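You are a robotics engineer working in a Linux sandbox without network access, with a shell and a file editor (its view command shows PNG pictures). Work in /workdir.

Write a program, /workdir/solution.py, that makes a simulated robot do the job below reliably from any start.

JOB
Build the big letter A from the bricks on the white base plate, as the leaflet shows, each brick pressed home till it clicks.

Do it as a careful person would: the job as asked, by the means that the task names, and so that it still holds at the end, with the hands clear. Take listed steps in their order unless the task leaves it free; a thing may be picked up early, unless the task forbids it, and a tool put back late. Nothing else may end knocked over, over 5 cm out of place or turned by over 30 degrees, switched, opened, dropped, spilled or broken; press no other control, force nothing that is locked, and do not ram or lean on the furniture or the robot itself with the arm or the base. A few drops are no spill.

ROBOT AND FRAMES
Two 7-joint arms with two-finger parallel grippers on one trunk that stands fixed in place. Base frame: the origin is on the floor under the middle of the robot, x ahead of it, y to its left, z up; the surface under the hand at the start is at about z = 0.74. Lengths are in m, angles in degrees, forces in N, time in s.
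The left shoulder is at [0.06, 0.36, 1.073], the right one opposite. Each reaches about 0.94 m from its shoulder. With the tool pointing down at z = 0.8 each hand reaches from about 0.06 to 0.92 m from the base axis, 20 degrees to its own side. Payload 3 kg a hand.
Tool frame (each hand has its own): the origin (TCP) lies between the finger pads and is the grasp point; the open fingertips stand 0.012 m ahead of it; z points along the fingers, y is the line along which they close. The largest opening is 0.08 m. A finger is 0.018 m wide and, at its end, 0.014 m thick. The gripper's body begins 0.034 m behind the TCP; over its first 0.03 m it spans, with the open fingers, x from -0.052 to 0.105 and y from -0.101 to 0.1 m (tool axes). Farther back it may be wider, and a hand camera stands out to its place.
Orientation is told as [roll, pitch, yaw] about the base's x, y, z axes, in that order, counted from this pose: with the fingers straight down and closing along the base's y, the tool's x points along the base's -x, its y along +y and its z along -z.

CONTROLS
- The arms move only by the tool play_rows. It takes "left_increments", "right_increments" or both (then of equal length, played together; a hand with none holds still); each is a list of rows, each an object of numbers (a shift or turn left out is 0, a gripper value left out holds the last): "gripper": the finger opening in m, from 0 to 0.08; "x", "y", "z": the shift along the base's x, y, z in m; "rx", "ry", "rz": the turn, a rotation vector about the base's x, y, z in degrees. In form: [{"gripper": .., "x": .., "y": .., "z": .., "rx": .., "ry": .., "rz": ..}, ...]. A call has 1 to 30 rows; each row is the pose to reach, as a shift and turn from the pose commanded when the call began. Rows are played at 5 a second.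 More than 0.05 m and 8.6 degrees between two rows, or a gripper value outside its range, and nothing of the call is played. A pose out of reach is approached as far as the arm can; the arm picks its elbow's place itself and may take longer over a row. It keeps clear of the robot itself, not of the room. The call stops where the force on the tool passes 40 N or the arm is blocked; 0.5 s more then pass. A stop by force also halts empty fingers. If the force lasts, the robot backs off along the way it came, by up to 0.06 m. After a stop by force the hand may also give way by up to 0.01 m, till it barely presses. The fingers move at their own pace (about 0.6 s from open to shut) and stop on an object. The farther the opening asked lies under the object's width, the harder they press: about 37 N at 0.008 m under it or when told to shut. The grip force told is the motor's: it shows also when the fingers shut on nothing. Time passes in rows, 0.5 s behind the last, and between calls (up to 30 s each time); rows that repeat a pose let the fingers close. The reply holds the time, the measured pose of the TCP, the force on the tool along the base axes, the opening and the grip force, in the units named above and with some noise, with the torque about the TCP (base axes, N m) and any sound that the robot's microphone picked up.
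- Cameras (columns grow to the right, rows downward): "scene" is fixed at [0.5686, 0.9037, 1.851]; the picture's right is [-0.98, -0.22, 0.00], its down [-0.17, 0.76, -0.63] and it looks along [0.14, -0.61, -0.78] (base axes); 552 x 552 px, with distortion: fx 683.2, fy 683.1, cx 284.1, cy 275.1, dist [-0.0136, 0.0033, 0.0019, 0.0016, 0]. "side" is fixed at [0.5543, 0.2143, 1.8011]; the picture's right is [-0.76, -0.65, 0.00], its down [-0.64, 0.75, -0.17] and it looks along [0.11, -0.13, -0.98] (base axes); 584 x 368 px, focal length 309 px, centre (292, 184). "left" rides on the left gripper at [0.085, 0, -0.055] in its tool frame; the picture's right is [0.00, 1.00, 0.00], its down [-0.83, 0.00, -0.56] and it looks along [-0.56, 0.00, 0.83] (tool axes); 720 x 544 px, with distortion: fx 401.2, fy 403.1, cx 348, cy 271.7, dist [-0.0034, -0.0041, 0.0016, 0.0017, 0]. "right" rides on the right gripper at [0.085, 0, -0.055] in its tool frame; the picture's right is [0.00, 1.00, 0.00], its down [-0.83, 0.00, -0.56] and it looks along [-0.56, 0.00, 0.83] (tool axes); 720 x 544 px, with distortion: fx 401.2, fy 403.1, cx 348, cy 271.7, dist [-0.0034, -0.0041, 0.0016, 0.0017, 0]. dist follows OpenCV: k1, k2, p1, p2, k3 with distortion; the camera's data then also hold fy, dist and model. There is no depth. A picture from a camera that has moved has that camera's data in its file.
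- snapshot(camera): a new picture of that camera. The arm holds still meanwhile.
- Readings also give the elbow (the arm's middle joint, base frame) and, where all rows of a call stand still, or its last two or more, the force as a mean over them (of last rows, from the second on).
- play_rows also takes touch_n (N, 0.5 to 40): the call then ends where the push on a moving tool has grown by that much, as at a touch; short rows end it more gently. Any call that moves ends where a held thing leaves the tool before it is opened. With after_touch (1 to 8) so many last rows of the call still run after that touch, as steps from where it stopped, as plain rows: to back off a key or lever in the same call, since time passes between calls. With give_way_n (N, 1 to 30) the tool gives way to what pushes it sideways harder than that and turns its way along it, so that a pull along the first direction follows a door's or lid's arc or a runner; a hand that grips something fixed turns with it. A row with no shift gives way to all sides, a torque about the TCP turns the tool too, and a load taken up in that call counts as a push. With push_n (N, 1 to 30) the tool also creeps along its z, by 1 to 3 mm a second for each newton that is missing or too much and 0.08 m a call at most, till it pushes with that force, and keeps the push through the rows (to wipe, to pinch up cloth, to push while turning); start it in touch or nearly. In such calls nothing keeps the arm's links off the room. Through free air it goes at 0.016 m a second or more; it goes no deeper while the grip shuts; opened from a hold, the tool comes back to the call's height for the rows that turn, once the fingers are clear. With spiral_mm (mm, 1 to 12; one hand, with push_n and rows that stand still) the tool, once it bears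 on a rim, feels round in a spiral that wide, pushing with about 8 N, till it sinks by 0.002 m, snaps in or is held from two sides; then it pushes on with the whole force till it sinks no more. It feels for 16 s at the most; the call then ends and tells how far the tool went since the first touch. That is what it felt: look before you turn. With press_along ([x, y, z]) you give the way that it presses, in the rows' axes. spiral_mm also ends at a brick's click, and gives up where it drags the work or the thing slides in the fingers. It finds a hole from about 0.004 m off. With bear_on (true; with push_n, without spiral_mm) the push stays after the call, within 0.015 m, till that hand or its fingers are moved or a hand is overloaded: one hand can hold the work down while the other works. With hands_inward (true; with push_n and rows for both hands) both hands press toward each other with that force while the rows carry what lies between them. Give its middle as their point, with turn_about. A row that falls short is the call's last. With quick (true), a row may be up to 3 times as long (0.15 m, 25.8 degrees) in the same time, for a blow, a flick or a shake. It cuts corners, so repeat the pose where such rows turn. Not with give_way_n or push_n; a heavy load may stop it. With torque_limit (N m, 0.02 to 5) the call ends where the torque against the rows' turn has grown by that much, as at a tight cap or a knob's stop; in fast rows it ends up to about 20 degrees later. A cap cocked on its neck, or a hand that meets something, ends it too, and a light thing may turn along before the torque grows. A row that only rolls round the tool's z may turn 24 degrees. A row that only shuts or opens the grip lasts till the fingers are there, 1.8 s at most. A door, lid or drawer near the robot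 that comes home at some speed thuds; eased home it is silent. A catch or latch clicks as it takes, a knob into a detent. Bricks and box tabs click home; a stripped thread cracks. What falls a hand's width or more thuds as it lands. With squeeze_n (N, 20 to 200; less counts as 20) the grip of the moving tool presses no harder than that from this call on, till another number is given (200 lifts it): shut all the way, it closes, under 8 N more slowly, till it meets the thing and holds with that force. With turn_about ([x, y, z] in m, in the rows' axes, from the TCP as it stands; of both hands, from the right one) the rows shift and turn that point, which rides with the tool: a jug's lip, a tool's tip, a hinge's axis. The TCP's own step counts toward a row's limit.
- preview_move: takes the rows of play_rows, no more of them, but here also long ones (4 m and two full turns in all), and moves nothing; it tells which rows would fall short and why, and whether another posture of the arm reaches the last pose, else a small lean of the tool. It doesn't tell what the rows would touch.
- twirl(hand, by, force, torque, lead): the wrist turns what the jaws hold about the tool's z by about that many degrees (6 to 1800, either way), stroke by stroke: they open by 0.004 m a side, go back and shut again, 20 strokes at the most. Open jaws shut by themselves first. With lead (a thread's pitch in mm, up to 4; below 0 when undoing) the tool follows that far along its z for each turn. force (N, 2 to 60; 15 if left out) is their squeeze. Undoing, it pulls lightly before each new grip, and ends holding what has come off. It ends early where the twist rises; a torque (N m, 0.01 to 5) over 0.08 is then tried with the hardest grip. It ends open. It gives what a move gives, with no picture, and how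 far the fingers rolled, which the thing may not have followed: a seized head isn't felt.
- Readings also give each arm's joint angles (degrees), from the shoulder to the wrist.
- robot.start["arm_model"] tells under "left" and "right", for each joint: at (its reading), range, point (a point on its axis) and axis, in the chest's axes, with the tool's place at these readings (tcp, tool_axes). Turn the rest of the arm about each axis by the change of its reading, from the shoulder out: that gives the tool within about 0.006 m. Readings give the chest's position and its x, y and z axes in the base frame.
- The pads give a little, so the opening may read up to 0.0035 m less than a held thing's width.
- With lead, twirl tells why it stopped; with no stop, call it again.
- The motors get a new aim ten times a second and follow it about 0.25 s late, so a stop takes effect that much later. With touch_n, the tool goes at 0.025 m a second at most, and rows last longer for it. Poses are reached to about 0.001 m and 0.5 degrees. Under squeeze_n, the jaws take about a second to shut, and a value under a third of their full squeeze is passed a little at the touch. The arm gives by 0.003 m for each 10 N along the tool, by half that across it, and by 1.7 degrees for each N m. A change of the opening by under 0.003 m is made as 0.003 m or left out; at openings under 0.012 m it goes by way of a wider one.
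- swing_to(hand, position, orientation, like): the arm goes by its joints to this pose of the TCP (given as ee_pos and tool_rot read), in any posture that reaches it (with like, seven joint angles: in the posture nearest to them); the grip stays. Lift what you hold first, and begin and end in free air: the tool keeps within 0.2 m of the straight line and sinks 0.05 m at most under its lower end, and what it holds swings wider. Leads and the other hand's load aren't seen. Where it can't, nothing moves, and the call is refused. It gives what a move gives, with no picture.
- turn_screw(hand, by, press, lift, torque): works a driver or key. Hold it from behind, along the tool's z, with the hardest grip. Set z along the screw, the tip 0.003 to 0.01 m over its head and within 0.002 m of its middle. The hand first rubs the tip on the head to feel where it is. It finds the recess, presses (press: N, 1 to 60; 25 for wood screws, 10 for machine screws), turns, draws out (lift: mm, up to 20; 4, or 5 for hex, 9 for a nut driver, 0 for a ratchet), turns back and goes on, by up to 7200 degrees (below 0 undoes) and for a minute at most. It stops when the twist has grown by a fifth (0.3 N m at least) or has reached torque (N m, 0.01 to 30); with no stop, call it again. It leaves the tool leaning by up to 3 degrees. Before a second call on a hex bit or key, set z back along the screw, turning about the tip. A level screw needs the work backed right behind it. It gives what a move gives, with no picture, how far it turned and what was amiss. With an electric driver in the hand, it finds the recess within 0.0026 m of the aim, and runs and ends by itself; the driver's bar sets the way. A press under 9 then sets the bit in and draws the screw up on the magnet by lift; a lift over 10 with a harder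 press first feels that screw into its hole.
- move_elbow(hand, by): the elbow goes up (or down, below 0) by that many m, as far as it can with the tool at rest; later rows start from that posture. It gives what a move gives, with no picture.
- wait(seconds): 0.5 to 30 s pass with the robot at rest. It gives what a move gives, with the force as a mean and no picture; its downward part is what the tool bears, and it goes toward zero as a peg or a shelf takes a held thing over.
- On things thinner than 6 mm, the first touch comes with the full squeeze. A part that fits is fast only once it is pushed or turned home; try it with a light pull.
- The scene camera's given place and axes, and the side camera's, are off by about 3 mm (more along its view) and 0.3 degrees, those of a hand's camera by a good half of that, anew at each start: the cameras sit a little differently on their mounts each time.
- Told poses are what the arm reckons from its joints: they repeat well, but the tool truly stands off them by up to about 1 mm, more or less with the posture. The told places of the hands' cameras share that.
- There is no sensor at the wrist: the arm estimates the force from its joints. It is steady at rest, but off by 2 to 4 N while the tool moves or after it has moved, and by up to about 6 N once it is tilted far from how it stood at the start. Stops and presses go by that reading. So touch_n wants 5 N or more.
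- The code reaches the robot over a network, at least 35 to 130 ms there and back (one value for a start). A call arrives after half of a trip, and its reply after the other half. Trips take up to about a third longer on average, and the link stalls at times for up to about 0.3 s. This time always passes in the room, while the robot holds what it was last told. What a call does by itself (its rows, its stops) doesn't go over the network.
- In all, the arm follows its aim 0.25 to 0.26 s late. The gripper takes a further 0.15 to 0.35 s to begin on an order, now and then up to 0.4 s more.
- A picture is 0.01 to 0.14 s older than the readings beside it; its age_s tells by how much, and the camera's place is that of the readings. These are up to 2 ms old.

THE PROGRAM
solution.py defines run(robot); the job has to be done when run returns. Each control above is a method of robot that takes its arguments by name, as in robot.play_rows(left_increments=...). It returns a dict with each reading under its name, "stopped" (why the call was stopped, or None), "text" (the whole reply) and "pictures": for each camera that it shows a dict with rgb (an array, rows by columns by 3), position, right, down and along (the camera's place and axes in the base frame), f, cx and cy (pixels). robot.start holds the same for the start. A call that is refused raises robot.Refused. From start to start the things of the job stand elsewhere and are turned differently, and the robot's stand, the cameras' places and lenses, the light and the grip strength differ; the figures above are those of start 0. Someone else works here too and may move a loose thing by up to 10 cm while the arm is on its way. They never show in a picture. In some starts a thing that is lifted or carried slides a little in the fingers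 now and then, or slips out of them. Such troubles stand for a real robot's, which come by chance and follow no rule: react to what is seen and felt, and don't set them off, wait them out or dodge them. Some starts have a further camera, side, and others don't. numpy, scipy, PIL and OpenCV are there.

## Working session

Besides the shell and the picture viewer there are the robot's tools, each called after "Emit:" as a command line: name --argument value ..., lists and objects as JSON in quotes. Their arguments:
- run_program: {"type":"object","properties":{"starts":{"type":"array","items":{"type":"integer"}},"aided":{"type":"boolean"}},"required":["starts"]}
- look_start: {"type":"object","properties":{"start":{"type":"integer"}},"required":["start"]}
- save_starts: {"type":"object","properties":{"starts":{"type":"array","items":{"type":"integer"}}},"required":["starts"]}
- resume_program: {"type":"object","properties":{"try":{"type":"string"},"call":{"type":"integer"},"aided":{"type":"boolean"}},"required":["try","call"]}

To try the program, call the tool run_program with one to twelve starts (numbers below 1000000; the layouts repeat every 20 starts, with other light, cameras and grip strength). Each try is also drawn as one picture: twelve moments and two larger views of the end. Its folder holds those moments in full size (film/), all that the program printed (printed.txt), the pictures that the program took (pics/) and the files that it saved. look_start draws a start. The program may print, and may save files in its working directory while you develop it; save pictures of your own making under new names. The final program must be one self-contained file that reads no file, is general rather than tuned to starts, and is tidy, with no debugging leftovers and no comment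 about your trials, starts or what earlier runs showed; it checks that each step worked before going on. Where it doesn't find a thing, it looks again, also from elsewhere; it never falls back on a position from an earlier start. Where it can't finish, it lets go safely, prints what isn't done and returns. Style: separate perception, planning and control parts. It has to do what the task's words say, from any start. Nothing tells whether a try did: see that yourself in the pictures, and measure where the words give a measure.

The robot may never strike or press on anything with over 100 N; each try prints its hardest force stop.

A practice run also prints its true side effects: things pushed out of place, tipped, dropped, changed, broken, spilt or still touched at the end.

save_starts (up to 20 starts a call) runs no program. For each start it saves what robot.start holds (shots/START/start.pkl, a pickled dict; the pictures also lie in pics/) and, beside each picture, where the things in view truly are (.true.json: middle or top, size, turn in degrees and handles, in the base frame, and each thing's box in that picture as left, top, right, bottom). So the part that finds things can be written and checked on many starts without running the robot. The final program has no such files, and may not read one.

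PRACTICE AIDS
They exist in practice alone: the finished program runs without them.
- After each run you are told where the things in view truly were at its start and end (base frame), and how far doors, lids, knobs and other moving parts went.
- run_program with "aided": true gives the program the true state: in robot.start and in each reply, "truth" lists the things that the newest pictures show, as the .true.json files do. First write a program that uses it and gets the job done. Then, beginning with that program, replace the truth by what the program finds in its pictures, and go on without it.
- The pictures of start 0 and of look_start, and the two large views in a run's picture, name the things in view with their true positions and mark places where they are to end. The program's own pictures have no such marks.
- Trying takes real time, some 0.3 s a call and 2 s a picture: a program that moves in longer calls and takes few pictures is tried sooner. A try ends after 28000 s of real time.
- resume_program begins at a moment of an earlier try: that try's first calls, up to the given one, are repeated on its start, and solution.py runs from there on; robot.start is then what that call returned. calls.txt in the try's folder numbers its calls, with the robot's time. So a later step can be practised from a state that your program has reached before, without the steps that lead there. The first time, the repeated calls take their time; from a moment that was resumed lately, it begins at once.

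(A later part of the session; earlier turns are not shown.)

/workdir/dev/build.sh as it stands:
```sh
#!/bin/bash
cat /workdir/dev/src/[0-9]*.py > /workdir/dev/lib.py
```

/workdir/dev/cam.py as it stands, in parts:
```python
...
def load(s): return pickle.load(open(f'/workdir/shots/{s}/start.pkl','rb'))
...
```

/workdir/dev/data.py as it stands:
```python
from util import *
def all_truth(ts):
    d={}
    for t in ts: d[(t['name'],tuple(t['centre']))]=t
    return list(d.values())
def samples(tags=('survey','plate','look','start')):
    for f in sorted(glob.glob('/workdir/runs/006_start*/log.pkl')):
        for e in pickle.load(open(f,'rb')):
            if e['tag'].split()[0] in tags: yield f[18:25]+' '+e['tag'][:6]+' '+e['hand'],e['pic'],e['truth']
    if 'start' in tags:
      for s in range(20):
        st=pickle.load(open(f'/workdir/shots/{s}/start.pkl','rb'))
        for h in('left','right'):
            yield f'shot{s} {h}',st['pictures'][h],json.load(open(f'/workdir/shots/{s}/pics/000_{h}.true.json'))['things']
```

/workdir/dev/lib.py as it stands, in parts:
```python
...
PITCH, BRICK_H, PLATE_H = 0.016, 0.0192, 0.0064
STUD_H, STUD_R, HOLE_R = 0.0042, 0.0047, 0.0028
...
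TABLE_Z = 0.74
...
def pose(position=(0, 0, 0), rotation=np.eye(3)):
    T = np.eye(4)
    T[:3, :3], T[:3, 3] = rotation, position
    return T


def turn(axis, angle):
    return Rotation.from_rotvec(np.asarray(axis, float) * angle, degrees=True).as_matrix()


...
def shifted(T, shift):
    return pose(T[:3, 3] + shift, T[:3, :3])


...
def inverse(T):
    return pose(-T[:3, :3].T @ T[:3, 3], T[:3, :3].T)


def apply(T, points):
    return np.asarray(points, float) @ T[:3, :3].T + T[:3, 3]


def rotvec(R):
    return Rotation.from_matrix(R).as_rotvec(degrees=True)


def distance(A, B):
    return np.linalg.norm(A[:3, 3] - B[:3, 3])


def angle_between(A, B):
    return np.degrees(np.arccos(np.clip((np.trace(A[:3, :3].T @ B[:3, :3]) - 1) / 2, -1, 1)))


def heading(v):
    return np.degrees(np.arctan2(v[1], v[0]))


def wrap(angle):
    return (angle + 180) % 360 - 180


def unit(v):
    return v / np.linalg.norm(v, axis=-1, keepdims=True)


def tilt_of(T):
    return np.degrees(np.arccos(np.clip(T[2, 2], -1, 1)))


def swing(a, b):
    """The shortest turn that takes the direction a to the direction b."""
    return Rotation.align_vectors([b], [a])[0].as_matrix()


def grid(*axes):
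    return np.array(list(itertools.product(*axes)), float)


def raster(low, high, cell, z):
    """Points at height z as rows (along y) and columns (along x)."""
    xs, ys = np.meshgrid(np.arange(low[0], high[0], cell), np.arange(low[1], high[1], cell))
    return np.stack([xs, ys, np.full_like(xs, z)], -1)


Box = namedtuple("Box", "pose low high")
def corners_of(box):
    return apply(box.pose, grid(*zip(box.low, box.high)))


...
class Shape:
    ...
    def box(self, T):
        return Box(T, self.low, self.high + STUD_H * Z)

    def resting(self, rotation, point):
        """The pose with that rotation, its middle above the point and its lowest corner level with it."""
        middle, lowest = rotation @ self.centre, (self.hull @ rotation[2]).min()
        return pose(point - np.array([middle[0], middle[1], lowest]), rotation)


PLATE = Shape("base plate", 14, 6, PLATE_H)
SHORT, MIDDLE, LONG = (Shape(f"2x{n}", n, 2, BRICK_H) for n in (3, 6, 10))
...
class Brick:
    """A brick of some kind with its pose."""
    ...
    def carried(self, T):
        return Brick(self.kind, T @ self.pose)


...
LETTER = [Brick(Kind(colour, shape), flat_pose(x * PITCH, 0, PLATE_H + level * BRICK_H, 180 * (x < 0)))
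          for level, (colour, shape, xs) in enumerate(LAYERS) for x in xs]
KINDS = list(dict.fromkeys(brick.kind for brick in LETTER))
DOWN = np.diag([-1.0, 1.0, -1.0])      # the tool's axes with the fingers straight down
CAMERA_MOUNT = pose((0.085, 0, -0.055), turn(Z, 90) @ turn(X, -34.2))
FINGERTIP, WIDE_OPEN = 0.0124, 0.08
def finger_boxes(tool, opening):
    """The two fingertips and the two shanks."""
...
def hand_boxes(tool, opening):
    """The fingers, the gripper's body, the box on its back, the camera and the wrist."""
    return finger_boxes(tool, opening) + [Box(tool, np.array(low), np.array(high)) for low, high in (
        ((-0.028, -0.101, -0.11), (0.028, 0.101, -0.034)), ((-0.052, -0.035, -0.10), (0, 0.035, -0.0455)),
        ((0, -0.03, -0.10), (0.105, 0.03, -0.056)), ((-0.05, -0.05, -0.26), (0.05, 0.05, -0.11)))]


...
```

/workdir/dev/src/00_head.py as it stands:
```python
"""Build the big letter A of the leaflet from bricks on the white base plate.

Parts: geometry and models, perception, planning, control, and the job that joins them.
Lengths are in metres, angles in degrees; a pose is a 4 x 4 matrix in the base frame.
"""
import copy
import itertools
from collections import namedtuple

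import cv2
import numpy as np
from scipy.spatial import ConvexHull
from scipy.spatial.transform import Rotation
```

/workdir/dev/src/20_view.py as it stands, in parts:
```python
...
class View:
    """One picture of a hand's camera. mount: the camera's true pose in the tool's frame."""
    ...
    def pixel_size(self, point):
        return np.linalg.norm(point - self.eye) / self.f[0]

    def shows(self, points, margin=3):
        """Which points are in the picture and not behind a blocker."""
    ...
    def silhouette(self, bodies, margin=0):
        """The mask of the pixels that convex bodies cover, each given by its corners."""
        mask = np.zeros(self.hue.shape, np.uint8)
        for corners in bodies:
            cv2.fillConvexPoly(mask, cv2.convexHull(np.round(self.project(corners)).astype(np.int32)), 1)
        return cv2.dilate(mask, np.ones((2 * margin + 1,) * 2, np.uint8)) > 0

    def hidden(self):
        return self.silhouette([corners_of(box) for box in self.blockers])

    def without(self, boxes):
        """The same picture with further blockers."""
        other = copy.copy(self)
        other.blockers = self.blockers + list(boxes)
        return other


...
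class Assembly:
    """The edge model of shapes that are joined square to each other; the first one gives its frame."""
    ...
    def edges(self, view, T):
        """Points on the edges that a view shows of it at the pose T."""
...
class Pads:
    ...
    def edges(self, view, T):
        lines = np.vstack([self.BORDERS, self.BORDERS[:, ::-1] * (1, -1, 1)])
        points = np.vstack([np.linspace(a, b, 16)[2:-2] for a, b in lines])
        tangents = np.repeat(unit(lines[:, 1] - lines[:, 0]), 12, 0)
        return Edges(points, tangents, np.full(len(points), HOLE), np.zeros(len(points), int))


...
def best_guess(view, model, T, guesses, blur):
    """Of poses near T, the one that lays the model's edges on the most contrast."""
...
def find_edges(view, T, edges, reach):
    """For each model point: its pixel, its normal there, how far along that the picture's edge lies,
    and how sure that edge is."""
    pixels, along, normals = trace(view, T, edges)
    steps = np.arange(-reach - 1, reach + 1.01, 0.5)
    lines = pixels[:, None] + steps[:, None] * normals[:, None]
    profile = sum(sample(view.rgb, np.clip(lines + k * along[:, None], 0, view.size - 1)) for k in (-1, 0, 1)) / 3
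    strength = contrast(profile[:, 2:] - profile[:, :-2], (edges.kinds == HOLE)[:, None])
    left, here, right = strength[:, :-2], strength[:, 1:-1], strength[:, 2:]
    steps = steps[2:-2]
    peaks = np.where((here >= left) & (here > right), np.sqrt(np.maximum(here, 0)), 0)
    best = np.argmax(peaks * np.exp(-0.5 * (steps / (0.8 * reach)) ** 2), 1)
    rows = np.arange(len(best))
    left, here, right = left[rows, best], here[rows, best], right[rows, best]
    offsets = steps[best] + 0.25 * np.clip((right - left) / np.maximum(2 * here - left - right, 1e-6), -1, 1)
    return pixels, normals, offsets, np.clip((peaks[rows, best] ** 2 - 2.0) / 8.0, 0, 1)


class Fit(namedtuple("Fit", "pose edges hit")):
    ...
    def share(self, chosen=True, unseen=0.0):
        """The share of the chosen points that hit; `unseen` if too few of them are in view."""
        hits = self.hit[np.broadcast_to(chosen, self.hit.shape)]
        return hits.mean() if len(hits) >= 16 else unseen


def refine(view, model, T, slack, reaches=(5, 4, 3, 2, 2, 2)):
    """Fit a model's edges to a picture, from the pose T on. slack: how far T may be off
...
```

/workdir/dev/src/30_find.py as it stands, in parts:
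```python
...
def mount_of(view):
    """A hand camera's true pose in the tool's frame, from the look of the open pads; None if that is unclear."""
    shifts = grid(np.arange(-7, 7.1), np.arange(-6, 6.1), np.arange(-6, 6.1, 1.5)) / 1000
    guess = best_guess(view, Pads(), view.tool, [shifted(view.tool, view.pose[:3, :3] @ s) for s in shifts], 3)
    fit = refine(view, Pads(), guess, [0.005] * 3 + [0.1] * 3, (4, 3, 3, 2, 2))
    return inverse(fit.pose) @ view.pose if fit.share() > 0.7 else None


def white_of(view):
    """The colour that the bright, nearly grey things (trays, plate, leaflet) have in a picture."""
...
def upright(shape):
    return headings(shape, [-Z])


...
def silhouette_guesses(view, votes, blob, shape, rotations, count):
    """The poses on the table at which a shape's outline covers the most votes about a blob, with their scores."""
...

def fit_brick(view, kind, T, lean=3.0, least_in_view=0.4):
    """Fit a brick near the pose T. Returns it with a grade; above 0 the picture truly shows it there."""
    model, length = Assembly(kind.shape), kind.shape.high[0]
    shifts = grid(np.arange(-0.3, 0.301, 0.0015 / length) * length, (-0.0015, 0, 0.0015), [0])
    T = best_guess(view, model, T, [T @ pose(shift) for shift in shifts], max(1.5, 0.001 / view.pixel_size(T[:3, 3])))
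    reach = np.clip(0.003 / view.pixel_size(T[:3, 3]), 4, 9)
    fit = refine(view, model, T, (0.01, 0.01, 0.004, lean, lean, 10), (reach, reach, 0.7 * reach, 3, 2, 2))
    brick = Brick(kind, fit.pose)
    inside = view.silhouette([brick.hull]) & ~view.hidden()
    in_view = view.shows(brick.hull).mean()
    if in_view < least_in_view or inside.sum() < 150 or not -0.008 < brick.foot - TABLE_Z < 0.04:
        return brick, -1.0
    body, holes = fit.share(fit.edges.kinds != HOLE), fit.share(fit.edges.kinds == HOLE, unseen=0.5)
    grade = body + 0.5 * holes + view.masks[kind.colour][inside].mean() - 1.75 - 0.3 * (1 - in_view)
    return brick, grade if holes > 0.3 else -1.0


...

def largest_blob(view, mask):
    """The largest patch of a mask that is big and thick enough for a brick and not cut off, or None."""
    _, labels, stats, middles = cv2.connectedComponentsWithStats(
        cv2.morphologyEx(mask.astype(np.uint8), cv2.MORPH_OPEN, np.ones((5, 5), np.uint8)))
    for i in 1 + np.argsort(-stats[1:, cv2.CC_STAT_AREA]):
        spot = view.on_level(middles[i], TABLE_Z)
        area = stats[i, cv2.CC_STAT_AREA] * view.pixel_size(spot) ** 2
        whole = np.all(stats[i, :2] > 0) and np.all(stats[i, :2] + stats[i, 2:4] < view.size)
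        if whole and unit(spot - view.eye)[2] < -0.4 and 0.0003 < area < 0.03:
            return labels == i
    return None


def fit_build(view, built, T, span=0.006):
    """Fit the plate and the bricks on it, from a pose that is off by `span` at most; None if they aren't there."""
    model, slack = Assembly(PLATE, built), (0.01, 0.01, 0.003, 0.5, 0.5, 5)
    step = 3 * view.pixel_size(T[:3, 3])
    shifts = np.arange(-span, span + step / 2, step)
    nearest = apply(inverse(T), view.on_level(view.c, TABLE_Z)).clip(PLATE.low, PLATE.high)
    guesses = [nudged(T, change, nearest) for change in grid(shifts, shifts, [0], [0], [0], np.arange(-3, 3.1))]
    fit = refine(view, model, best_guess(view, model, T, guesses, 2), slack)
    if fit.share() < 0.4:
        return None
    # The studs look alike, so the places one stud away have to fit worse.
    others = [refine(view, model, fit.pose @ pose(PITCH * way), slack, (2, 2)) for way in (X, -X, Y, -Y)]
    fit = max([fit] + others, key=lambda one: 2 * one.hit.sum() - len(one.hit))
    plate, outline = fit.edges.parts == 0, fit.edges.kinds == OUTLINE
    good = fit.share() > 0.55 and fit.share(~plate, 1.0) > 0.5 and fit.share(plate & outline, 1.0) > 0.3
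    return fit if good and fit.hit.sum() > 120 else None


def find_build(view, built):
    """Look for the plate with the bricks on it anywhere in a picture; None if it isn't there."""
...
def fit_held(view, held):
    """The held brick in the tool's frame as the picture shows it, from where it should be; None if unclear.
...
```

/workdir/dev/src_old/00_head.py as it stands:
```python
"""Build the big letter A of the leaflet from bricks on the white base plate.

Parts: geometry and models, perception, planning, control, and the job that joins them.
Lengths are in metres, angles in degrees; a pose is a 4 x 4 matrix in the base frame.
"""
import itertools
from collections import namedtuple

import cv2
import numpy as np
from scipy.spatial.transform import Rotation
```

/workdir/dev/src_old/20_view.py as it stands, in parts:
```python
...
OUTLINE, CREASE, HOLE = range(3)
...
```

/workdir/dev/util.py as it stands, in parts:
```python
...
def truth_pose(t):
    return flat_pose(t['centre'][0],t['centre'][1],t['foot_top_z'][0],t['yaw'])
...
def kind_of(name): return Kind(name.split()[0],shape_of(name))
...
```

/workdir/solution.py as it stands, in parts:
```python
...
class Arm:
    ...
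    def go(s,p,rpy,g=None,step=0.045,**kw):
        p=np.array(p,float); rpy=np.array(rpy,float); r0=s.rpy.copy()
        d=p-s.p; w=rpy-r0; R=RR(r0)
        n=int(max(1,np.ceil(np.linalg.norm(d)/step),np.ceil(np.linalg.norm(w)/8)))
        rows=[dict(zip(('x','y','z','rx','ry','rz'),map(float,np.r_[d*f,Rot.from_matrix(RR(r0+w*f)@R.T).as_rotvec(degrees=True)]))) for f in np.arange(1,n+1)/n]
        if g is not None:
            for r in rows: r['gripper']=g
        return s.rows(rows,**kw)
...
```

View /workdir/dev/a.png

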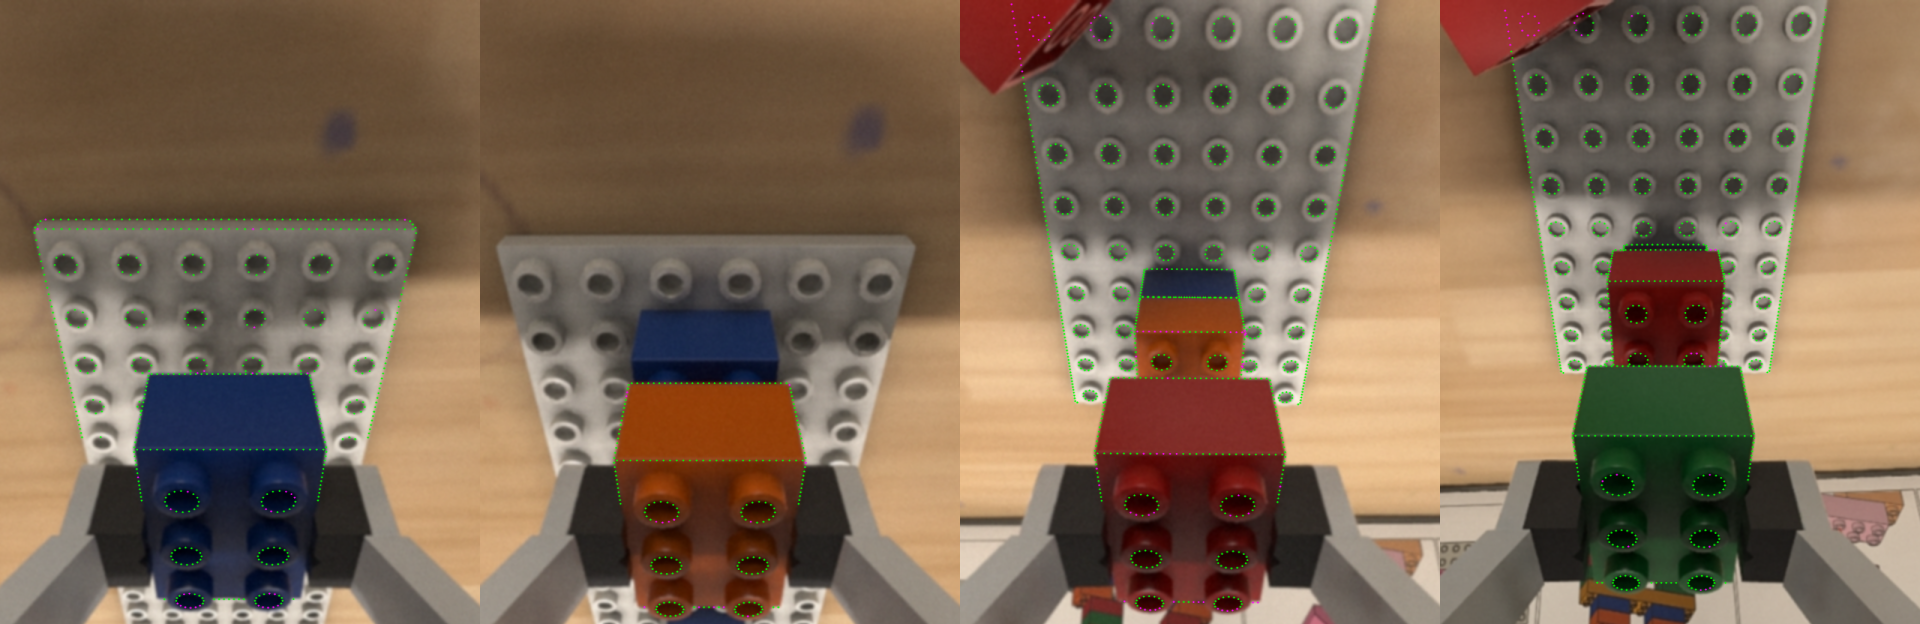

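```bash
cd /workdir/dev; python - <<'E'
s=open('src/20_view.py').read()
s=s.replace('''    return pixels, normals, offsets, np.clip((peaks[rows, best] ** 2 - 2.0) / 8.0, 0, 1)''','''    brightness = np.clip(profile.mean((1, 2)) / 100, 0.15, 1)
    return pixels, normals, offsets, np.clip((peaks[rows, best] ** 2 / brightness ** 0.5 - 2.0) / 8.0, 0, 1)''')
open('src/20_view.py','w').write(s)
s=open('src/30_find.py').read()
s=s.replace("fit.share(~plate, 1.0) > 0.5","fit.share(~plate, 1.0) > 0.4")
a=s.index('def fit_brick'); b=s.index('def largest_blob')
s=s[:a]+'''def colour_share(view, brick):
    """How much of what a picture shows at a brick's place has its colour."""
    inside = view.silhouette([brick.hull]) & ~view.hidden()
    return view.masks[brick.kind.colour][inside].mean() if inside.sum() > 150 else 0.0


def fit_brick(view, kind, T, lean=3.0, least_in_view=0.4):
    """Fit a brick near the pose T. Returns it with a grade up to 0.75; above 0 the picture shows it there."""
    model, length = Assembly(kind.shape), kind.shape.high[0]
    shifts = grid(np.arange(-0.3, 0.301, 0.0015 / length) * length, (-0.0015, 0, 0.0015), [0])
    T = best_guess(view, model, T, [T @ pose(shift) for shift in shifts], max(1.5, 0.001 / view.pixel_size(T[:3, 3])))
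    reach = np.clip(0.003 / view.pixel_size(T[:3, 3]), 4, 9)
    fit = refine(view, model, T, (0.01, 0.01, 0.004, lean, lean, 10), (reach, reach, 0.7 * reach, 3, 2, 2))
    brick = Brick(kind, fit.pose)
    in_view = view.shows(brick.hull).mean()
    body, holes = fit.share(fit.edges.kinds != HOLE), fit.share(fit.edges.kinds == HOLE, unseen=0.6)
    if in_view < least_in_view or holes < 0.3 or not -0.008 < brick.foot - TABLE_Z < 0.04:
        return brick, -1.0
    return brick, body + 0.5 * holes + colour_share(view, brick) - 1.75 - 0.3 * (1 - in_view)


def explain_blob(view, votes, blob, kinds, tumbled):
    """The brick that fits a patch of colour best, or None. Only tumbled bricks may lie other than upright."""
    best, best_grade = None, 0.0
    for attitudes, count, lean in ((upright, 4, 3.0), (fallen, 12, 6.0), (leaning, 30, 12.0))[:3 if tumbled else 1]:
        guesses = [(score, kind, T) for kind in kinds for score, T in
                   silhouette_guesses(view, votes, blob, kind.shape, attitudes(kind.shape), count)]
        least = 0.6 * max([score for score, _, _ in guesses], default=0)
        for score, kind, T in guesses:
            brick, grade = fit_brick(view, kind, T, lean, 0.65) if score >= least else (None, 0)
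            if grade > best_grade:
                best, best_grade = brick, grade
        if best_grade > (0.55 if attitudes is upright else 0.4):
            break
    return best


def find_bricks(view, known, kinds=KINDS, tumbled=False):
    """The loose bricks of these kinds that a picture shows whole, besides the known ones."""
    unclear = view.coloured | view.hidden()
    found = []
    for colour in dict.fromkeys(kind.colour for kind in kinds):
        untried = np.ones_like(unclear)
        while True:
            same = [brick.hull for brick in known + found if brick.kind.colour == colour]
            mask = view.masks[colour] & ~view.silhouette(same, 3)
            blob = largest_blob(view, mask & untried)
            if blob is None:
                break
            votes = np.where(mask, 1.0, np.where(unclear, -0.2, -1.0)).astype(np.float32)
            brick = explain_blob(view, votes, blob, [kind for kind in kinds if kind.colour == colour], tumbled)
            if brick and all(np.linalg.norm(brick.middle - other.middle) > 0.015 for other in known + found):
                found.append(brick)
            else:
                untried &= ~blob
    return found


'''+s[b:]
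s+='''
class Scene:
    """What is known of the table: the plate's pose, the bricks built on it (in its frame), and the loose ones."""

    def __init__(self):
        self.plate, self.built, self.loose = None, [], []
        self.fresh = []         # the loose bricks that the last picture showed
        self.floors = []        # for each tray: the outline of where bricks have lain, and its height
        self.tumbled = set()    # the kinds of which a brick may lie other than upright

    def structure(self):
        return [] if self.plate is None else [brick.carried(self.plate) for brick in self.built]

    def obstacles(self, besides=None):
        plate = [] if self.plate is None else [PLATE.box(self.plate)]
        return plate + [brick.box for brick in self.structure() + self.loose if brick is not besides]

    def surplus(self, kind):
        """How many more bricks of a kind are known than the letter has."""
        return sum(brick.kind == kind for brick in self.built + self.loose) - sum(brick.kind == kind for brick in LETTER)

    def missing(self):
        return [kind for kind in KINDS if self.surplus(kind) < 0]

    def see_bricks(self, view):
        """Follow the known bricks in a picture, forget those that are gone, and look for the missing ones."""
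        view = view.without(brick.box for brick in self.structure())
        fresh, unseen, doubtful = [], [], []
        for brick in self.loose:
            part = view.without(other.box for other in self.loose if other is not brick)
            if part.shows(brick.hull).mean() < 0.5 or unit(brick.middle - view.eye)[2] > -0.45:
                unseen.append(brick)
                continue
            fitted, grade = fit_brick(part, brick.kind, brick.pose)
            if grade > (0.25 if brick.kind in self.tumbled else 0):
                fresh.append(fitted)
            elif colour_share(part, brick) > 0.4:
                doubtful.append(brick)
        self.loose = fresh + unseen
        for kind in self.missing():
            if kind in self.tumbled:
                fresh += find_bricks(view, self.structure() + fresh + unseen, [kind], tumbled=True)
        fresh += find_bricks(view, self.structure() + fresh + unseen)
        doubtful = [brick for brick in doubtful
                    if all(np.linalg.norm(brick.middle - other.middle) > 0.025 for other in fresh)]
        self.fresh, self.loose = fresh, fresh + unseen + doubtful
        for brick in self.loose[::-1]:
            if self.surplus(brick.kind) > 0:
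                self.loose.remove(brick)

    def see_build(self, view, anywhere=False):
        """Follow the plate with its bricks in a picture; says whether it was seen."""
        view = view.without(brick.box for brick in self.loose)
        fit = None if self.plate is None else fit_build(view, self.built, self.plate)
        if fit is None and anywhere:
            fit = find_build(view, self.built)
        if fit:
            self.plate = fit.pose
        return fit is not None

    def note_floors(self):
        """Where bricks lie side by side at one height there is flat room to lay one down later."""
        height = np.median([brick.foot for brick in self.loose])
        for side in (1, -1):
            points = [brick.hull[:, :2] for brick in self.loose
                      if side * (brick.middle[1] - self.plate[1, 3]) > 0 and abs(brick.foot - height) < 0.003]
            if points:
                self.floors.append((ConvexHull(np.vstack(points)), height))

'''
open('src/30_find.py','w').write(s)
E
cat > src/40_plan.py <<'E'

# ============================================================ planning

ARM_LENGTH = 0.705                      # from shoulder to wrist, with the elbow still a little bent
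WRIST_BEHIND, WRIST_ASIDE = 0.207, 0.088
MOST_ROLL, MOST_TILT = 140, 56          # of the tool: from its last joint's middle, and from straight down
GRIP_HEIGHT = 0.0175                    # of the TCP over an upright brick's underside

Grasp = namedtuple("Grasp", "hold width cost")      # hold: the tool's pose in the brick's frame
Plan = namedtuple("Plan", "cost arm brick grasp opening goal final")    # final: the goal is in the letter


def gap(boxes, others):
    """The least distance between two sets of boxes, by separating axes; below 0 where they overlap."""
    if not others:
        return np.inf
    a, b = (np.array([apply(T, (low + high) / 2) for T, low, high in group]) for group in (boxes, others))
    half_a, half_b = (np.array([(high - low) / 2 for _, low, high in group]) for group in (boxes, others))
    axes_a, axes_b = (np.array([T[:3, :3].T for T, _, _ in group]) for group in (boxes, others))
    apart = np.linalg.norm(a[:, None] - b, axis=-1) - np.linalg.norm(half_a, axis=1)[:, None] - np.linalg.norm(half_b, axis=1)
    i, j = np.nonzero(apart < 0.05)
    if not len(i):
        return 0.05
    crossed = np.cross(axes_a[i][:, :, None], axes_b[j][:, None]).reshape(-1, 9, 3)
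    axes = np.concatenate([axes_a[i], axes_b[j], unit(crossed + 1e-9 * Z)], 1)
    radii = sum(np.sum(np.abs(axes @ own.transpose(0, 2, 1)) * half[:, None], -1)
                for own, half in ((axes_a[i], half_a[i]), (axes_b[j], half_b[j])))
    return min(0.05, (np.abs(np.sum(axes * (b[j] - a[i])[:, None], -1)) - radii).max(1).min())


def hand_corners(opening):
    return np.vstack([corners_of(box) for box in hand_boxes(np.eye(4), opening)])


def strain(arm, tools):
    """A cost for each of an array of tool poses: 0 where the arm is at ease, infinite where it can't get there."""
    z = tools[:, :3, 2]
    back = arm.shoulder - (tools[:, :3, 3] - WRIST_BEHIND * z)
    aside = unit(back - np.sum(back * z, 1, keepdims=True) * z)
    stretch = np.linalg.norm(back - WRIST_ASIDE * aside, axis=1)
    roll = np.degrees(np.arctan2(np.sum(aside * tools[:, :3, 1], 1), np.sum(aside * tools[:, :3, 0], 1)))
    roll = np.abs(wrap(roll - arm.middle_roll))
    tilt = np.degrees(np.arccos(np.clip(-z[:, 2], -1, 1)))
    cost = np.maximum(stretch - 0.675, 0) / 0.01 + np.maximum(roll - 100, 0) / 30 + tilt / 12
    return np.where((stretch < ARM_LENGTH) & (roll < MOST_ROLL) & (tilt < MOST_TILT), cost, np.inf)


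@functools.cache
def grasps_of(shape, for_building):
    """The ways to hold a brick between two opposite faces. For building it is held high, from above,
    and near its middle."""
    a, b, _ = shape.high
    middle = -0.005 * shape.sloped
    along = [middle] if shape.sloped else [0, -0.006, 0.006, -0.012, 0.012]
    across, heights = [0, -0.005, 0.005], [GRIP_HEIGHT]
    angles = [0, -12, 12, -24, 24]
    if not for_building:
        along += [-0.010, 0.002] if shape.sloped else [0.008 - a, a - 0.008]
        heights, angles = [GRIP_HEIGHT, 0.0115, 0.0055], [base + step for base in range(0, 360, 90)
                                                           for step in (0, -18, 18, -36, 36, 45)]
    faces = [(np.eye(3), 2 * b, grid(along, [0], heights))]
    if shape is SHORT or (shape.sloped and not for_building):
        faces.append((turn(Z, 90), 2 * a, grid([0], across, [0.004] if shape.sloped else heights)))
    if not for_building:
        thickness = BRICK_H + STUD_H
        faces.append((turn(X, 90), thickness, grid([-0.008] if shape.sloped else along, across, [thickness / 2])))
    grasps = []
    for rank, (axes, width, points) in enumerate(faces):
        for point, angle, half in itertools.product(points, angles, SHORT.turns):
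            hold = pose(point, axes @ turn(Y, angle) @ DOWN) @ half
            off_middle = min(np.hypot(point[0] - middle, point[1]), 0.02)
            if gap(hand_boxes(hold, width)[4:], [shape.box(np.eye(4))]) > 0.003:
                grasps.append(Grasp(hold, width, 1.5 * rank + off_middle / 0.008))
    return grasps


def room_for(tool, width, floor, obstacles, extras):
    """The widest of the openings (so much more than the width) at which the hand is clear, or None."""
    if apply(tool, hand_corners(width))[:, 2].min() < floor + 0.0012 or gap(hand_boxes(tool, width), obstacles) < 0.0005:
        return None
    return next((width + extra for extra in extras if gap(hand_boxes(tool, width + extra), obstacles) > 0.0005
                 and gap(hand_boxes(tool, width + extra)[2:], obstacles) > 0.004), None)


def can_leave(brick, grasp, goal, obstacles):
    """Whether the hand has room to let the brick go at the pose `goal`."""
    floor = min(Brick(brick.kind, goal).foot, TABLE_Z + 0.006)
    return room_for(goal @ grasp.hold, grasp.width, floor, obstacles, [0.012]) is not None


def transfers(arms, brick, goals, obstacles, final):
    """The plans that take a brick to one of the goal poses in one grasp, the best first."""
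    grasps = grasps_of(brick.shape, final)
    holds, costs = np.array([grasp.hold for grasp in grasps]), np.array([grasp.cost for grasp in grasps])
    picks = brick.pose @ holds
    totals = np.array([[costs + strain(arm, picks) + strain(arm, goal @ holds) for goal in goals] for arm in arms])
    openings, waiting = {}, []
    for flat in np.argsort(totals, axis=None):
        a, g, i = np.unravel_index(flat, totals.shape)
        if np.isinf(totals[a, g, i]):
            break
        while waiting and waiting[0].cost <= totals[a, g, i]:
            yield waiting.pop(0)
        if i not in openings:
            openings[i] = room_for(picks[i], grasps[i].width, min(brick.foot, TABLE_Z + 0.006), obstacles,
                                   (0.024, 0.016, 0.010, 0.006))
        if openings[i] and can_leave(brick, grasps[i], goals[g], obstacles):
            tight = max(0.016 - (openings[i] - grasps[i].width), 0) / 0.003
            effort = distance(arms[a].pose, picks[i]) / 0.2 + angle_between(arms[a].pose, picks[i]) / 120
            bisect.insort(waiting, Plan(totals[a, g, i] + tight + effort, arms[a], brick, grasps[i], openings[i],
                                        goals[g], final), key=lambda plan: plan.cost)
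    yield from waiting


def building_plans(arms, scene, brick, slot, besides):
    """The plans that take a brick straight to its place in the letter."""
    goal, others = slot.carried(scene.plate), [other.box for other in scene.loose if other is not besides]
    if gap([goal.box], others) > 0:
        yield from transfers(arms, brick, [goal.pose @ half for half in brick.shape.turns], scene.obstacles(besides), True)


def free_places(scene, brick, base, besides):
    """Groups of poses in which a brick can lie on that face on a tray's floor, the roomiest spots first."""
    obstacles, spots = scene.obstacles(besides), []
    for outline, height in scene.floors:
        for point in raster(outline.min_bound, outline.max_bound, 0.015, height).reshape(-1, 3):
            if np.max(outline.equations @ np.r_[point[:2], 1]) < -0.012:
                room = min(np.linalg.norm(np.clip(local := apply(inverse(T), point), low, high) - local)
                           for T, low, high in obstacles)
                spots.append((min(room, 0.07) - 0.05 * np.linalg.norm(point - brick.middle), point, outline))
    taken = []
    for _, point, outline in sorted(spots, key=lambda spot: -spot[0]):
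        if all(np.linalg.norm(point - other) > 0.028 for other in taken):
            laid = [Brick(brick.kind, brick.shape.resting(turn(Z, yaw) @ swing(base, -Z), point)) for yaw in range(0, 360, 15)]
            poses = [one.pose for one in laid if gap([one.box], obstacles) > 0.008
                     and np.max(one.hull[:, :2] @ outline.equations[:, :2].T + outline.equations[:, 2]) < 0.006]
            if poses:
                taken.append(point)
                yield poses


def laying_plans(arms, scene, brick, base, besides):
    """The plans that lay a brick on that face at a free spot: the best few for each spot."""
    for poses in free_places(scene, brick, base, besides):
        yield from itertools.islice(transfers(arms, brick, poses, scene.obstacles(besides), False), 3)


def plans_for(arms, scene, slot):
    """What to do next for a place in the letter, the most direct way first: build a brick in; lay it
    upright where it can be built in from; turn it part of the way; or move a neighbour out of its way."""
    in_the_way = [brick for brick in scene.loose if gap([brick.box], [PLATE.box(scene.plate)]) < 0.01]
    bricks = [brick for brick in scene.loose if brick.kind == slot.kind]
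    bricks = [brick for brick in bricks if brick in in_the_way] or bricks
    yield from heapq.merge(*(building_plans(arms, scene, brick, slot, brick) for brick in bricks), key=lambda plan: plan.cost)

    def towards_upright(brick, base, besides):
        for plan in laying_plans(arms, scene, brick, base, besides):
            laid = Brick(brick.kind, plan.goal)
            onward = building_plans(arms, scene, laid, slot, besides) if base[2] == -1 else towards_upright(laid, -Z, besides)
            if next(onward, None):
                yield plan

    for brick in bricks:
        yield from towards_upright(brick, -Z, brick)
    for brick in bricks:
        for base in (Y, -Y, -X, X) if tilt_of(brick.pose) > 30 else ():
            yield from towards_upright(brick, base, brick)
    near = [other for other in scene.loose if other in in_the_way
            or any(0 < np.linalg.norm(other.middle - brick.middle) and gap([other.box], [brick.box]) < 0.03 for brick in bricks)]
    for brick in near + bricks:
        for base in sorted([-Z, Z, Y, -Y, X, -X], key=lambda face: brick.pose[2, :3] @ face)[:1]:
            yield from laying_plans(arms, scene, brick, base, brick)


def glide(arm, start, goal, step=0.045):
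    """Tool poses on the straight way from one to another, turning the way that the arm's last joint allows."""
    def yaw_of(T):
        easy = heading(T[:3, 3] - arm.shoulder) + arm.middle_roll
        return easy + wrap(heading((swing(T[:3, 2], -Z) @ T[:3, :3] @ DOWN)[:, 0]) - easy)

    first, last = yaw_of(start), yaw_of(goal)
    lean = np.degrees(np.arccos(np.clip(start[:3, 2] @ goal[:3, 2], -1, 1)))
    count = int(max(distance(start, goal) / step, np.hypot(1.3 * lean, 1.2 * (last - first)) / 8.0)) + 1
    return [pose((1 - f) * start[:3, 3] + f * goal[:3, 3],
                 swing(-Z, unit((1 - f) * start[:3, 2] + f * goal[:3, 2])) @ turn(Z, first + f * (last - first)) @ DOWN)
            for f in np.arange(1, count + 1) / count]


def route(arm, start, goal, obstacles, held=None):
    """Waypoints from one tool pose to another: up, across with the hand and its load clear of all, and down."""
    points = np.vstack([hand_corners(WIDE_OPEN)] + ([held.hull] if held else []))
    corners = np.vstack([np.linspace(*corners_of(box)[ends], 8) for box in obstacles for ends in ([1, 7], [3, 5])]
                        + [np.empty((0, 3))])
    height = 0.0
    for T in [start] + glide(arm, start, goal, 0.02):
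        placed = apply(T, points)
        below = placed[:, 2] - T[2, 3]
        radii = np.linalg.norm(placed[:, :2] - T[:2, 3], axis=1)
        near = np.linalg.norm(corners[:, None, :2] - T[:2, 3], axis=-1) < radii + 0.03
        height = max(height, TABLE_Z + 0.03 - below.min(), np.max((corners[:, 2:] - below)[near], initial=0))
    height += 0.012
    up, over = (shifted(T, max(height - T[2, 3], 0) * Z) for T in (start, goal))
    return [T for T, end in ((up, start), (over, goal)) if distance(T, end) > 0.002] + [goal]


def viewpoint(x, y, z=1.08, lean=20):
    return pose((x, y, z), turn(Y, lean) @ DOWN)

E
sed -i 's/^import copy/import bisect\nimport copy\nimport functools\nimport heapq/' src/00_head.py
cat > src/50_arm.py <<'E'

# ============================================================ control

class Setback(Exception):
    """A step didn't work; the job looks again and makes a new plan."""


class Arm:
    """One arm with its gripper and camera."""

    def __init__(self, robot, side):
        self.robot, self.side = robot, side
        self.outward = 1 if side == "left" else -1
        model = robot.start["arm_model"][side]
        self.shoulder = np.add(robot.start["chest position"], np.array(model["point"][0]) @ robot.start["chest axes"])
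        self.middle_roll = np.mean(model["range"][-1])
        self.mount = self.white = None
        self.held = None        # the brick in the fingers, in the tool's frame
        self.read(robot.start)

    def read(self, reply):
        rotation = Rotation.from_euler("xyz", reply[f"{self.side}_tool_rot"], degrees=True).as_matrix()
        self.pose = pose(reply[f"{self.side}_ee_pos"], rotation @ DOWN)
        self.opening = reply[f"{self.side}_grip_width"]
        self.force = np.array(reply[f"{self.side}_wrist_force"])
        self.stopped = reply.get("stopped")
        self.clicked = "click" in str(reply.get("heard"))

    def rows(self, poses, opening=None):
        changes = (np.r_[T[:3, 3] - self.pose[:3, 3], rotvec(T[:3, :3] @ self.pose[:3, :3].T)] for T in poses)
        grip = {} if opening is None else {"gripper": float(opening)}
        return {f"{self.side}_increments": [dict(zip(("x", "y", "z", "rx", "ry", "rz"), change.tolist()), **grip)
                                            for change in changes]}

    def play(self, poses, opening=None, **options):
        """Play one call's rows, and notice if the held brick has left the fingers."""
        self.read(self.robot.play_rows(**self.rows(poses, opening), **options))
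        if self.held and self.opening < 0.012:
            raise Setback(f"the {self.held.name} slipped out of the fingers")

    def move(self, *waypoints, opening=None):
        """Go through free air, lingering for a row at each corner."""
        poses = []
        for start, goal in zip((self.pose,) + waypoints, waypoints):
            poses += poses[-1:] + glide(self, start, goal)
        while poses:
            count = len(poses) if len(poses) <= 30 else min(30, len(poses) - 4)
            self.play(poses[:count], opening)
            if self.stopped or distance(self.pose, poses[count - 1]) > 0.02:
                raise Setback(f"the {self.side} arm was held up: {self.stopped}")
            poses = poses[count:]
            if poses:
                poses = glide(self, self.pose, poses[0]) + poses[1:]

    def can_move(self, *waypoints):
        poses = [T for start, goal in zip((self.pose,) + waypoints, waypoints) for T in glide(self, start, goal)]
        picked = np.unique(np.linspace(0, len(poses) - 1, 30).round().astype(int))
        return f"{self.side} hand would fall short" not in self.robot.preview_move(**self.rows([poses[i] for i in picked]))

    def settle(self, goal):
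        """Go to a pose and take out what the arm stands off it."""
        self.move(goal)
        for _ in range(4):
            if np.linalg.norm((self.pose - goal)[:2, 3]) < 0.00025 and angle_between(self.pose, goal) < 0.35:
                break
            self.move(goal)

    def feel_down(self, goal, force, step):
        """Go slowly to a pose, but stop at a touch."""
        self.play(glide(self, self.pose, goal, max(step, distance(self.pose, goal) / 28)), touch_n=force)

    def grip(self, opening):
        self.play([self.pose], opening)

    def release(self, opening):
        self.held = None
        self.grip(opening)

    def look(self):
        """A new picture of the hand's camera; the first one with open fingers also calibrates it."""
        picture = self.robot.snapshot(camera=self.side)["pictures"][self.side]
        if self.white is None:
            self.white = white_of(View(picture))
        if self.mount is None and self.opening > WIDE_OPEN - 0.0002:
            self.mount = mount_of(View(picture))
        view = View(picture, CAMERA_MOUNT if self.mount is None else self.mount, self.white)
        return view.without(Box(T, low - 0.0015, high + 0.0015) for T, low, high in finger_boxes(view.tool, self.opening))

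E
cat > src/60_job.py <<'E'

# ============================================================ the job

LOOKOUTS = [(0.50, 0.27), (0.62, 0.20), (0.44, 0.40), (0.50, 0.0), (0.66, 0.38), (0.38, 0.14), (0.70, 0.04)]
LOOK_HEIGHT, HOVER_HEIGHT = 0.08, 0.04
ATTEMPTS = 12           # picks for one place in the letter
PRESSES = 4             # tries to seat a brick from one grasp


class Builder:
    def __init__(self, robot):
        self.robot = robot
        self.arms = [Arm(robot, "left"), Arm(robot, "right")]
        self.scene = Scene()

    # ---- getting about

    def travel(self, arm, goal, opening=None):
        """Bring a hand somewhere over the table, with the other one out of the way."""
        other = self.arms[arm is self.arms[0]]
        if other.outward * other.pose[1, 3] < 0.34 or other.pose[2, 3] < 0.95:
            self.park(other)
        arm.move(*route(arm, arm.pose, goal, self.scene.obstacles(), arm.held), opening=opening)

    def park(self, arm):
        level = swing(arm.pose[:3, 2], -Z) @ arm.pose[:3, :3]
        goal = pose((0.42, 0.44 * arm.outward, 1.03), level)
        if np.isinf(strain(arm, goal[None])[0]):
            goal = pose(goal[:3, 3], DOWN)
        arm.move(*route(arm, shifted(arm.pose, np.zeros(3)), goal, self.scene.obstacles(), arm.held))

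    def survey(self, enough, near=None):
        """Look at the table from one place after another till enough is known; says whether it is."""
        places = [(arm, viewpoint(x, arm.outward * y)) for x, y in LOOKOUTS for arm in self.arms]
        if near is not None:
            arm = self.arms[int(near[1] < 0)]
            places = [(arm, viewpoint(np.clip(near[0] + dx, 0.35, 0.7), near[1] + dy, 1.04, 10))
                      for dx, dy in ((-0.06, 0), (0.02, 0.08), (0.02, -0.08))] + places
        for arm, place in places:
            if enough():
                break
            self.travel(arm, place, WIDE_OPEN)
            view = arm.look()
            self.scene.see_build(view, anywhere=True)
            self.scene.see_bricks(view)
        return enough()

    # ---- taking a brick

    def choose(self, slot, preview=True):
        """The best plan for a place in the letter that the arm can truly follow."""
        for plan in itertools.islice(plans_for(self.arms, self.scene, slot), 25):
            pick, leave = plan.brick.pose @ plan.grasp.hold, plan.goal @ plan.grasp.hold
            held = Brick(plan.brick.kind, inverse(plan.grasp.hold))
            obstacles = self.scene.obstacles(plan.brick)
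            way = route(plan.arm, plan.arm.pose, pick, obstacles) + route(plan.arm, pick, leave, obstacles, held)
            if plan.arm.can_move(*way):
                return plan
        return None

    def approach(self, slot):
        """Bring the open hand just over a brick, looking on the way; returns the plan for it as last seen."""
        scene, stage, aim = self.scene, 0, None
        for _ in range(8):
            plan = self.choose(slot)
            if plan is None:
                raise Setback(f"no way was found to take a {slot.name}")
            arm, pick = plan.arm, plan.brick.pose @ plan.grasp.hold
            as_aimed = (stage and plan.brick in scene.fresh and arm is aim[0] and angle_between(pick, aim[1]) < 30
                        and distance(pick, aim[1]) < (0.03 if stage == 1 else 0.015))
            stage, aim = stage + 1 if as_aimed else 1, (arm, pick)
            if stage == 3:
                return plan
            if stage == 1:
                self.travel(arm, pick @ pose((0.02, 0, -LOOK_HEIGHT)), WIDE_OPEN)
            else:
                arm.move(shifted(pick, 0.032 * Z), opening=max(plan.opening, 0.06))
            scene.see_bricks(arm.look())
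            if scene.surplus(plan.brick.kind) < 0:
                self.survey(lambda: scene.surplus(plan.brick.kind) == 0, plan.brick.middle)
                stage = 0
        raise Setback(f"no {slot.name} could be seen well enough")

    def pick(self, plan):
        arm, brick = plan.arm, plan.brick
        tool = brick.pose @ plan.grasp.hold
        arm.move(shifted(tool, 0.028 * Z), opening=plan.opening)
        if abs(arm.opening - plan.opening) > 0.002:
            arm.grip(plan.opening)
        arm.feel_down(tool, 8, 0.005)
        if arm.pose[2, 3] - tool[2, 3] > 0.003:
            raise Setback(f"the fingers met something over the {brick.name}")
        arm.grip(0.0)
        if abs(arm.opening + 0.001 - plan.grasp.width) > 0.003:
            arm.release(plan.opening)
            raise Setback(f"the fingers didn't close on the {brick.name} as planned")
        self.scene.loose.remove(brick)
        held = brick.carried(inverse(arm.pose))
        arm.held = held.carried(pose(-held.middle[1] * Y))

    def measure_held(self, arm, view):
        """Update the held brick's pose from a picture; returns by how far it had slid."""
        held = fit_held(view, arm.held)
        if held is None:
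            raise Setback(f"the {arm.held.name} can't be made out in the fingers")
        slid = np.linalg.norm(held.hull - arm.held.hull, axis=1).max()
        arm.held = held
        return slid

    # ---- leaving a brick

    def lay_down(self, arm, goal):
        """Set the held brick down at a pose and let it go."""
        self.travel(arm, shifted(goal @ inverse(arm.held.pose), 0.03 * Z))
        self.measure_held(arm, arm.look())
        tool = goal @ inverse(arm.held.pose)
        arm.move(shifted(tool, 0.01 * Z))
        arm.feel_down(shifted(tool, -0.004 * Z), 5, 0.002)
        laid = arm.held.carried(arm.pose)
        arm.release(arm.opening + 0.013)
        self.scene.loose.append(laid)
        arm.move(shifted(arm.pose, 0.04 * Z))

    def seat_pose(self, arm, slot):
        """The tool's pose at which the held brick sits in its place."""
        goal = slot.carried(self.scene.plate).pose
        tools = np.array([goal @ half @ inverse(arm.held.pose) for half in slot.shape.turns])
        return min(tools, key=lambda tool: angle_between(tool, arm.aim))

    def hover(self, arm, slot):
        """Hold the brick over its place and measure both in one picture."""
        seat = self.seat_pose(arm, slot)
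        aside = 0.045 * seat[:3, 1] * np.sign(seat[:3, 1] @ (arm.shoulder - seat[:3, 3])) * (slot.shape.high[0] > 0.03)
        self.travel(arm, shifted(seat, HOVER_HEIGHT * Z + aside))
        view = arm.look()
        self.measure_held(arm, view)
        if not self.scene.see_build(view.without([arm.held.carried(view.tool).box])):
            raise Setback("the plate isn't where it was")

    def press(self, arm, seat, force):
        """Set the brick on the studs, press, and ease off again; says whether it went home."""
        arm.feel_down(shifted(seat, -0.001 * Z), 6, 0.001)
        note("touch", arm, seat)
        start, depth = arm.pose, arm.pose[2, 3] - seat[2, 3] + force * 0.0003
        clicked = arm.clicked
        down = [shifted(start, -d * Z) for d in np.linspace(0, depth, 6)[1:]]
        arm.play(down + down[-1:] * 2)
        note("pressed", arm, seat)
        clicked |= arm.clicked
        arm.play([shifted(arm.pose, f * force * 0.0003 * Z) for f in (0.5, 1)])
        note("eased", arm, seat)
        return clicked and arm.pose[2, 3] - seat[2, 3] < 0.0015

    def build_in(self, arm, slot):
        for attempt in range(PRESSES):
            self.hover(arm, slot)
            seat = self.seat_pose(arm, slot)
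            spare = 0.0015 * unit(slot.carried(self.scene.plate).pose[:3, 0]) * slot.shape.sloped
            arm.move(shifted(seat, 0.028 * Z + spare), shifted(seat, 0.008 * Z + spare))
            slid = self.measure_held(arm, arm.look())
            if slid > 0.0006:
                seat = self.seat_pose(arm, slot)
            arm.settle(shifted(seat, 0.006 * Z))
            note(f"ready slid {slid*1000:.1f}", arm, seat)
            if self.press(arm, seat, 26 + 5 * min(attempt, 2)):
                arm.release(arm.opening + 0.013)
                note("released", arm, seat)
                self.scene.built.append(slot)
                arm.move(shifted(arm.pose, 0.05 * Z))
                before = self.scene.plate
                seen = self.scene.see_build(arm.look())
                note(f"after {seen} {np.round((self.scene.plate - before)[:3, 3] * 1000, 1)}", arm, seat)
                return
        raise Setback(f"the {slot.name} didn't click home")

    # ---- the whole

    def recover(self):
        for arm in self.arms:
            if arm.held and arm.opening < 0.012:
                kind, place = arm.held.kind, arm.pose[:3, 3]
                arm.held = None
                self.scene.tumbled.add(kind)
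                self.survey(lambda: self.scene.surplus(kind) == 0, place)
            elif arm.held:
                self.lay_down(arm, arm.origin)

    def add(self, slot):
        """Get a brick into its place in the letter; says whether that worked."""
        for _ in range(ATTEMPTS):
            try:
                self.recover()
                plan = self.approach(slot)
                note(f"{slot.name}: {plan.arm.side} final {plan.final} cost {plan.cost:.1f} open {plan.opening:.3f} hold "
                     f"{np.round(plan.grasp.hold[:3, 3] * 1000)} {np.round(rotvec(plan.grasp.hold[:3, :3] @ DOWN))}")
                plan.arm.aim, plan.arm.origin = plan.goal @ plan.grasp.hold, plan.brick.pose
                self.pick(plan)
                if plan.final:
                    self.build_in(plan.arm, slot)
                    return True
                self.lay_down(plan.arm, plan.goal)
            except Setback as setback:
                print(f"setback: {setback}")
        return False

    def build(self):
        scene = self.scene
        self.survey(lambda: scene.plate is not None and not scene.missing())
        scene.note_floors()
        for slot in LETTER:
            if not self.add(slot):
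                break
        for arm in self.arms:
            self.park(arm)


def run(robot):
    Builder(robot).build()
E
cat > src/90_debug.py <<'E'


def note(text, arm=None, seat=None):
    if arm is None:
        return print(text)
    print("    %-18s" % text, np.round((arm.pose - seat)[:3, 3] * 1000, 1), np.round(rotvec(arm.pose[:3, :3] @ seat[:3, :3].T), 1),
          arm.force, "CLICK" * arm.clicked, "stop" * bool(arm.stopped))
E
./build.sh; cat > t11.py <<'E'
from data import *
import time
class R: pass
for s in range(20):
    r=R(); r.start=pickle.load(open(f'/workdir/shots/{s}/start.pkl','rb'))
    arms=[Arm(r,'left'),Arm(r,'right')]
    T=all_truth(sum([json.load(open(f))['things'] for f in glob.glob(f'/workdir/shots/{s}/pics/*.true.json')],[]))
    sc=Scene(); sc.plate=truth_pose([t for t in T if 'plate' in t['name']][0]); sc.loose=[Brick(kind_of(t['name']),truth_pose(t)) for t in T if 'brick' in t['name']]
    sc.note_floors(); out=[]; t0=time.time()
    for slot in LETTER:
        for k in range(5):
            p=next(plans_for(arms,sc,slot),None)
            if p is None: out.append('NONE' if any(b.kind==slot.kind for b in sc.loose) else '-'); break
            sc.loose.remove(p.brick); h=p.grasp.hold
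            tl=180-tilt_of(h)
            out.append(p.arm.side[0]+('' if p.final else '~')+('t%d'%round(tl) if tl>1 else '')+('x' if p.grasp.width>.04 else '')+('o%d'%(1e3*(p.opening-p.grasp.width)+.5) if p.opening-p.grasp.width<.015 else ''))
            if p.final: break
            sc.loose.append(Brick(p.brick.kind,p.goal))
        sc.built.append(slot)
    print(s,' '.join(out),'%.1fs'%(time.time()-t0))
E
python t11.py
```

```text
Still running in the background as job /tmp/bash_jobs.1000/b64d2c28c2f3 (pid 2296).
```

```bash
cat /tmp/bash_jobs.1000/b64d2c28c2f3/std*; kill -- -$(cat /tmp/bash_jobs.1000/b64d2c28c2f3/pid); cd /workdir/dev; timeout -s INT 40 python -u t11.py 2>&1 | tail -30
```

```text
10 l r r r r r l l l r l r l r l - 1.1s
11 r r r r r r l l l l l l r r l - 0.7s
12 l r r r r r l l l r l r l r r - 0.8s
13 r r r r r r l lx l l l r l r l - 1.0s
Traceback (most recent call last):
  File "/workdir/dev/t11.py", line 12, in <module>
    p=next(plans_for(arms,sc,slot),None)
  File "/workdir/dev/lib.py", line 857, in plans_for
    yield from towards_upright(brick, -Z, brick)
  File "/workdir/dev/lib.py", line 850, in towards_upright
    for plan in laying_plans(arms, scene, brick, base, besides):
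                ~~~~~~~~~~~~^^^^^^^^^^^^^^^^^^^^^^^^^^^^^^^^^^^
  File "/workdir/dev/lib.py", line 838, in laying_plans
    yield from itertools.islice(transfers(arms, brick, poses, scene.obstacles(besides), False), 3)
  File "/workdir/dev/lib.py", line 800, in transfers
    if openings[i] and can_leave(brick, grasps[i], goals[g], obstacles):
                       ~~~~~~~~~^^^^^^^^^^^^^^^^^^^^^^^^^^^^^^^^^^^^^^^
  File "/workdir/dev/lib.py", line 781, in can_leave
    return room_for(goal @ grasp.hold, grasp.width, floor, obstacles, [0.012]) is not None
           ~~~~~~~~^^^^^^^^^^^^^^^^^^^^^^^^^^^^^^^^^^^^^^^^^^^^^^^^^^^^^^^^^^^
  File "/workdir/dev/lib.py", line 772, in room_for
    if apply(tool, hand_corners(width))[:, 2].min() < floor + 0.0012 or gap(hand_boxes(tool, width), obstacles) < 0.0005:
                                                                        ~~~^^^^^^^^^^^^^^^^^^^^^^^^^^^^^^^^^^^^
  File "/workdir/dev/lib.py", line 714, in gap
    i, j = np.nonzero(apart < 0.05)
           ~~~~~~~~~~^^^^^^^^^^^^^^
KeyboardInterrupt
```

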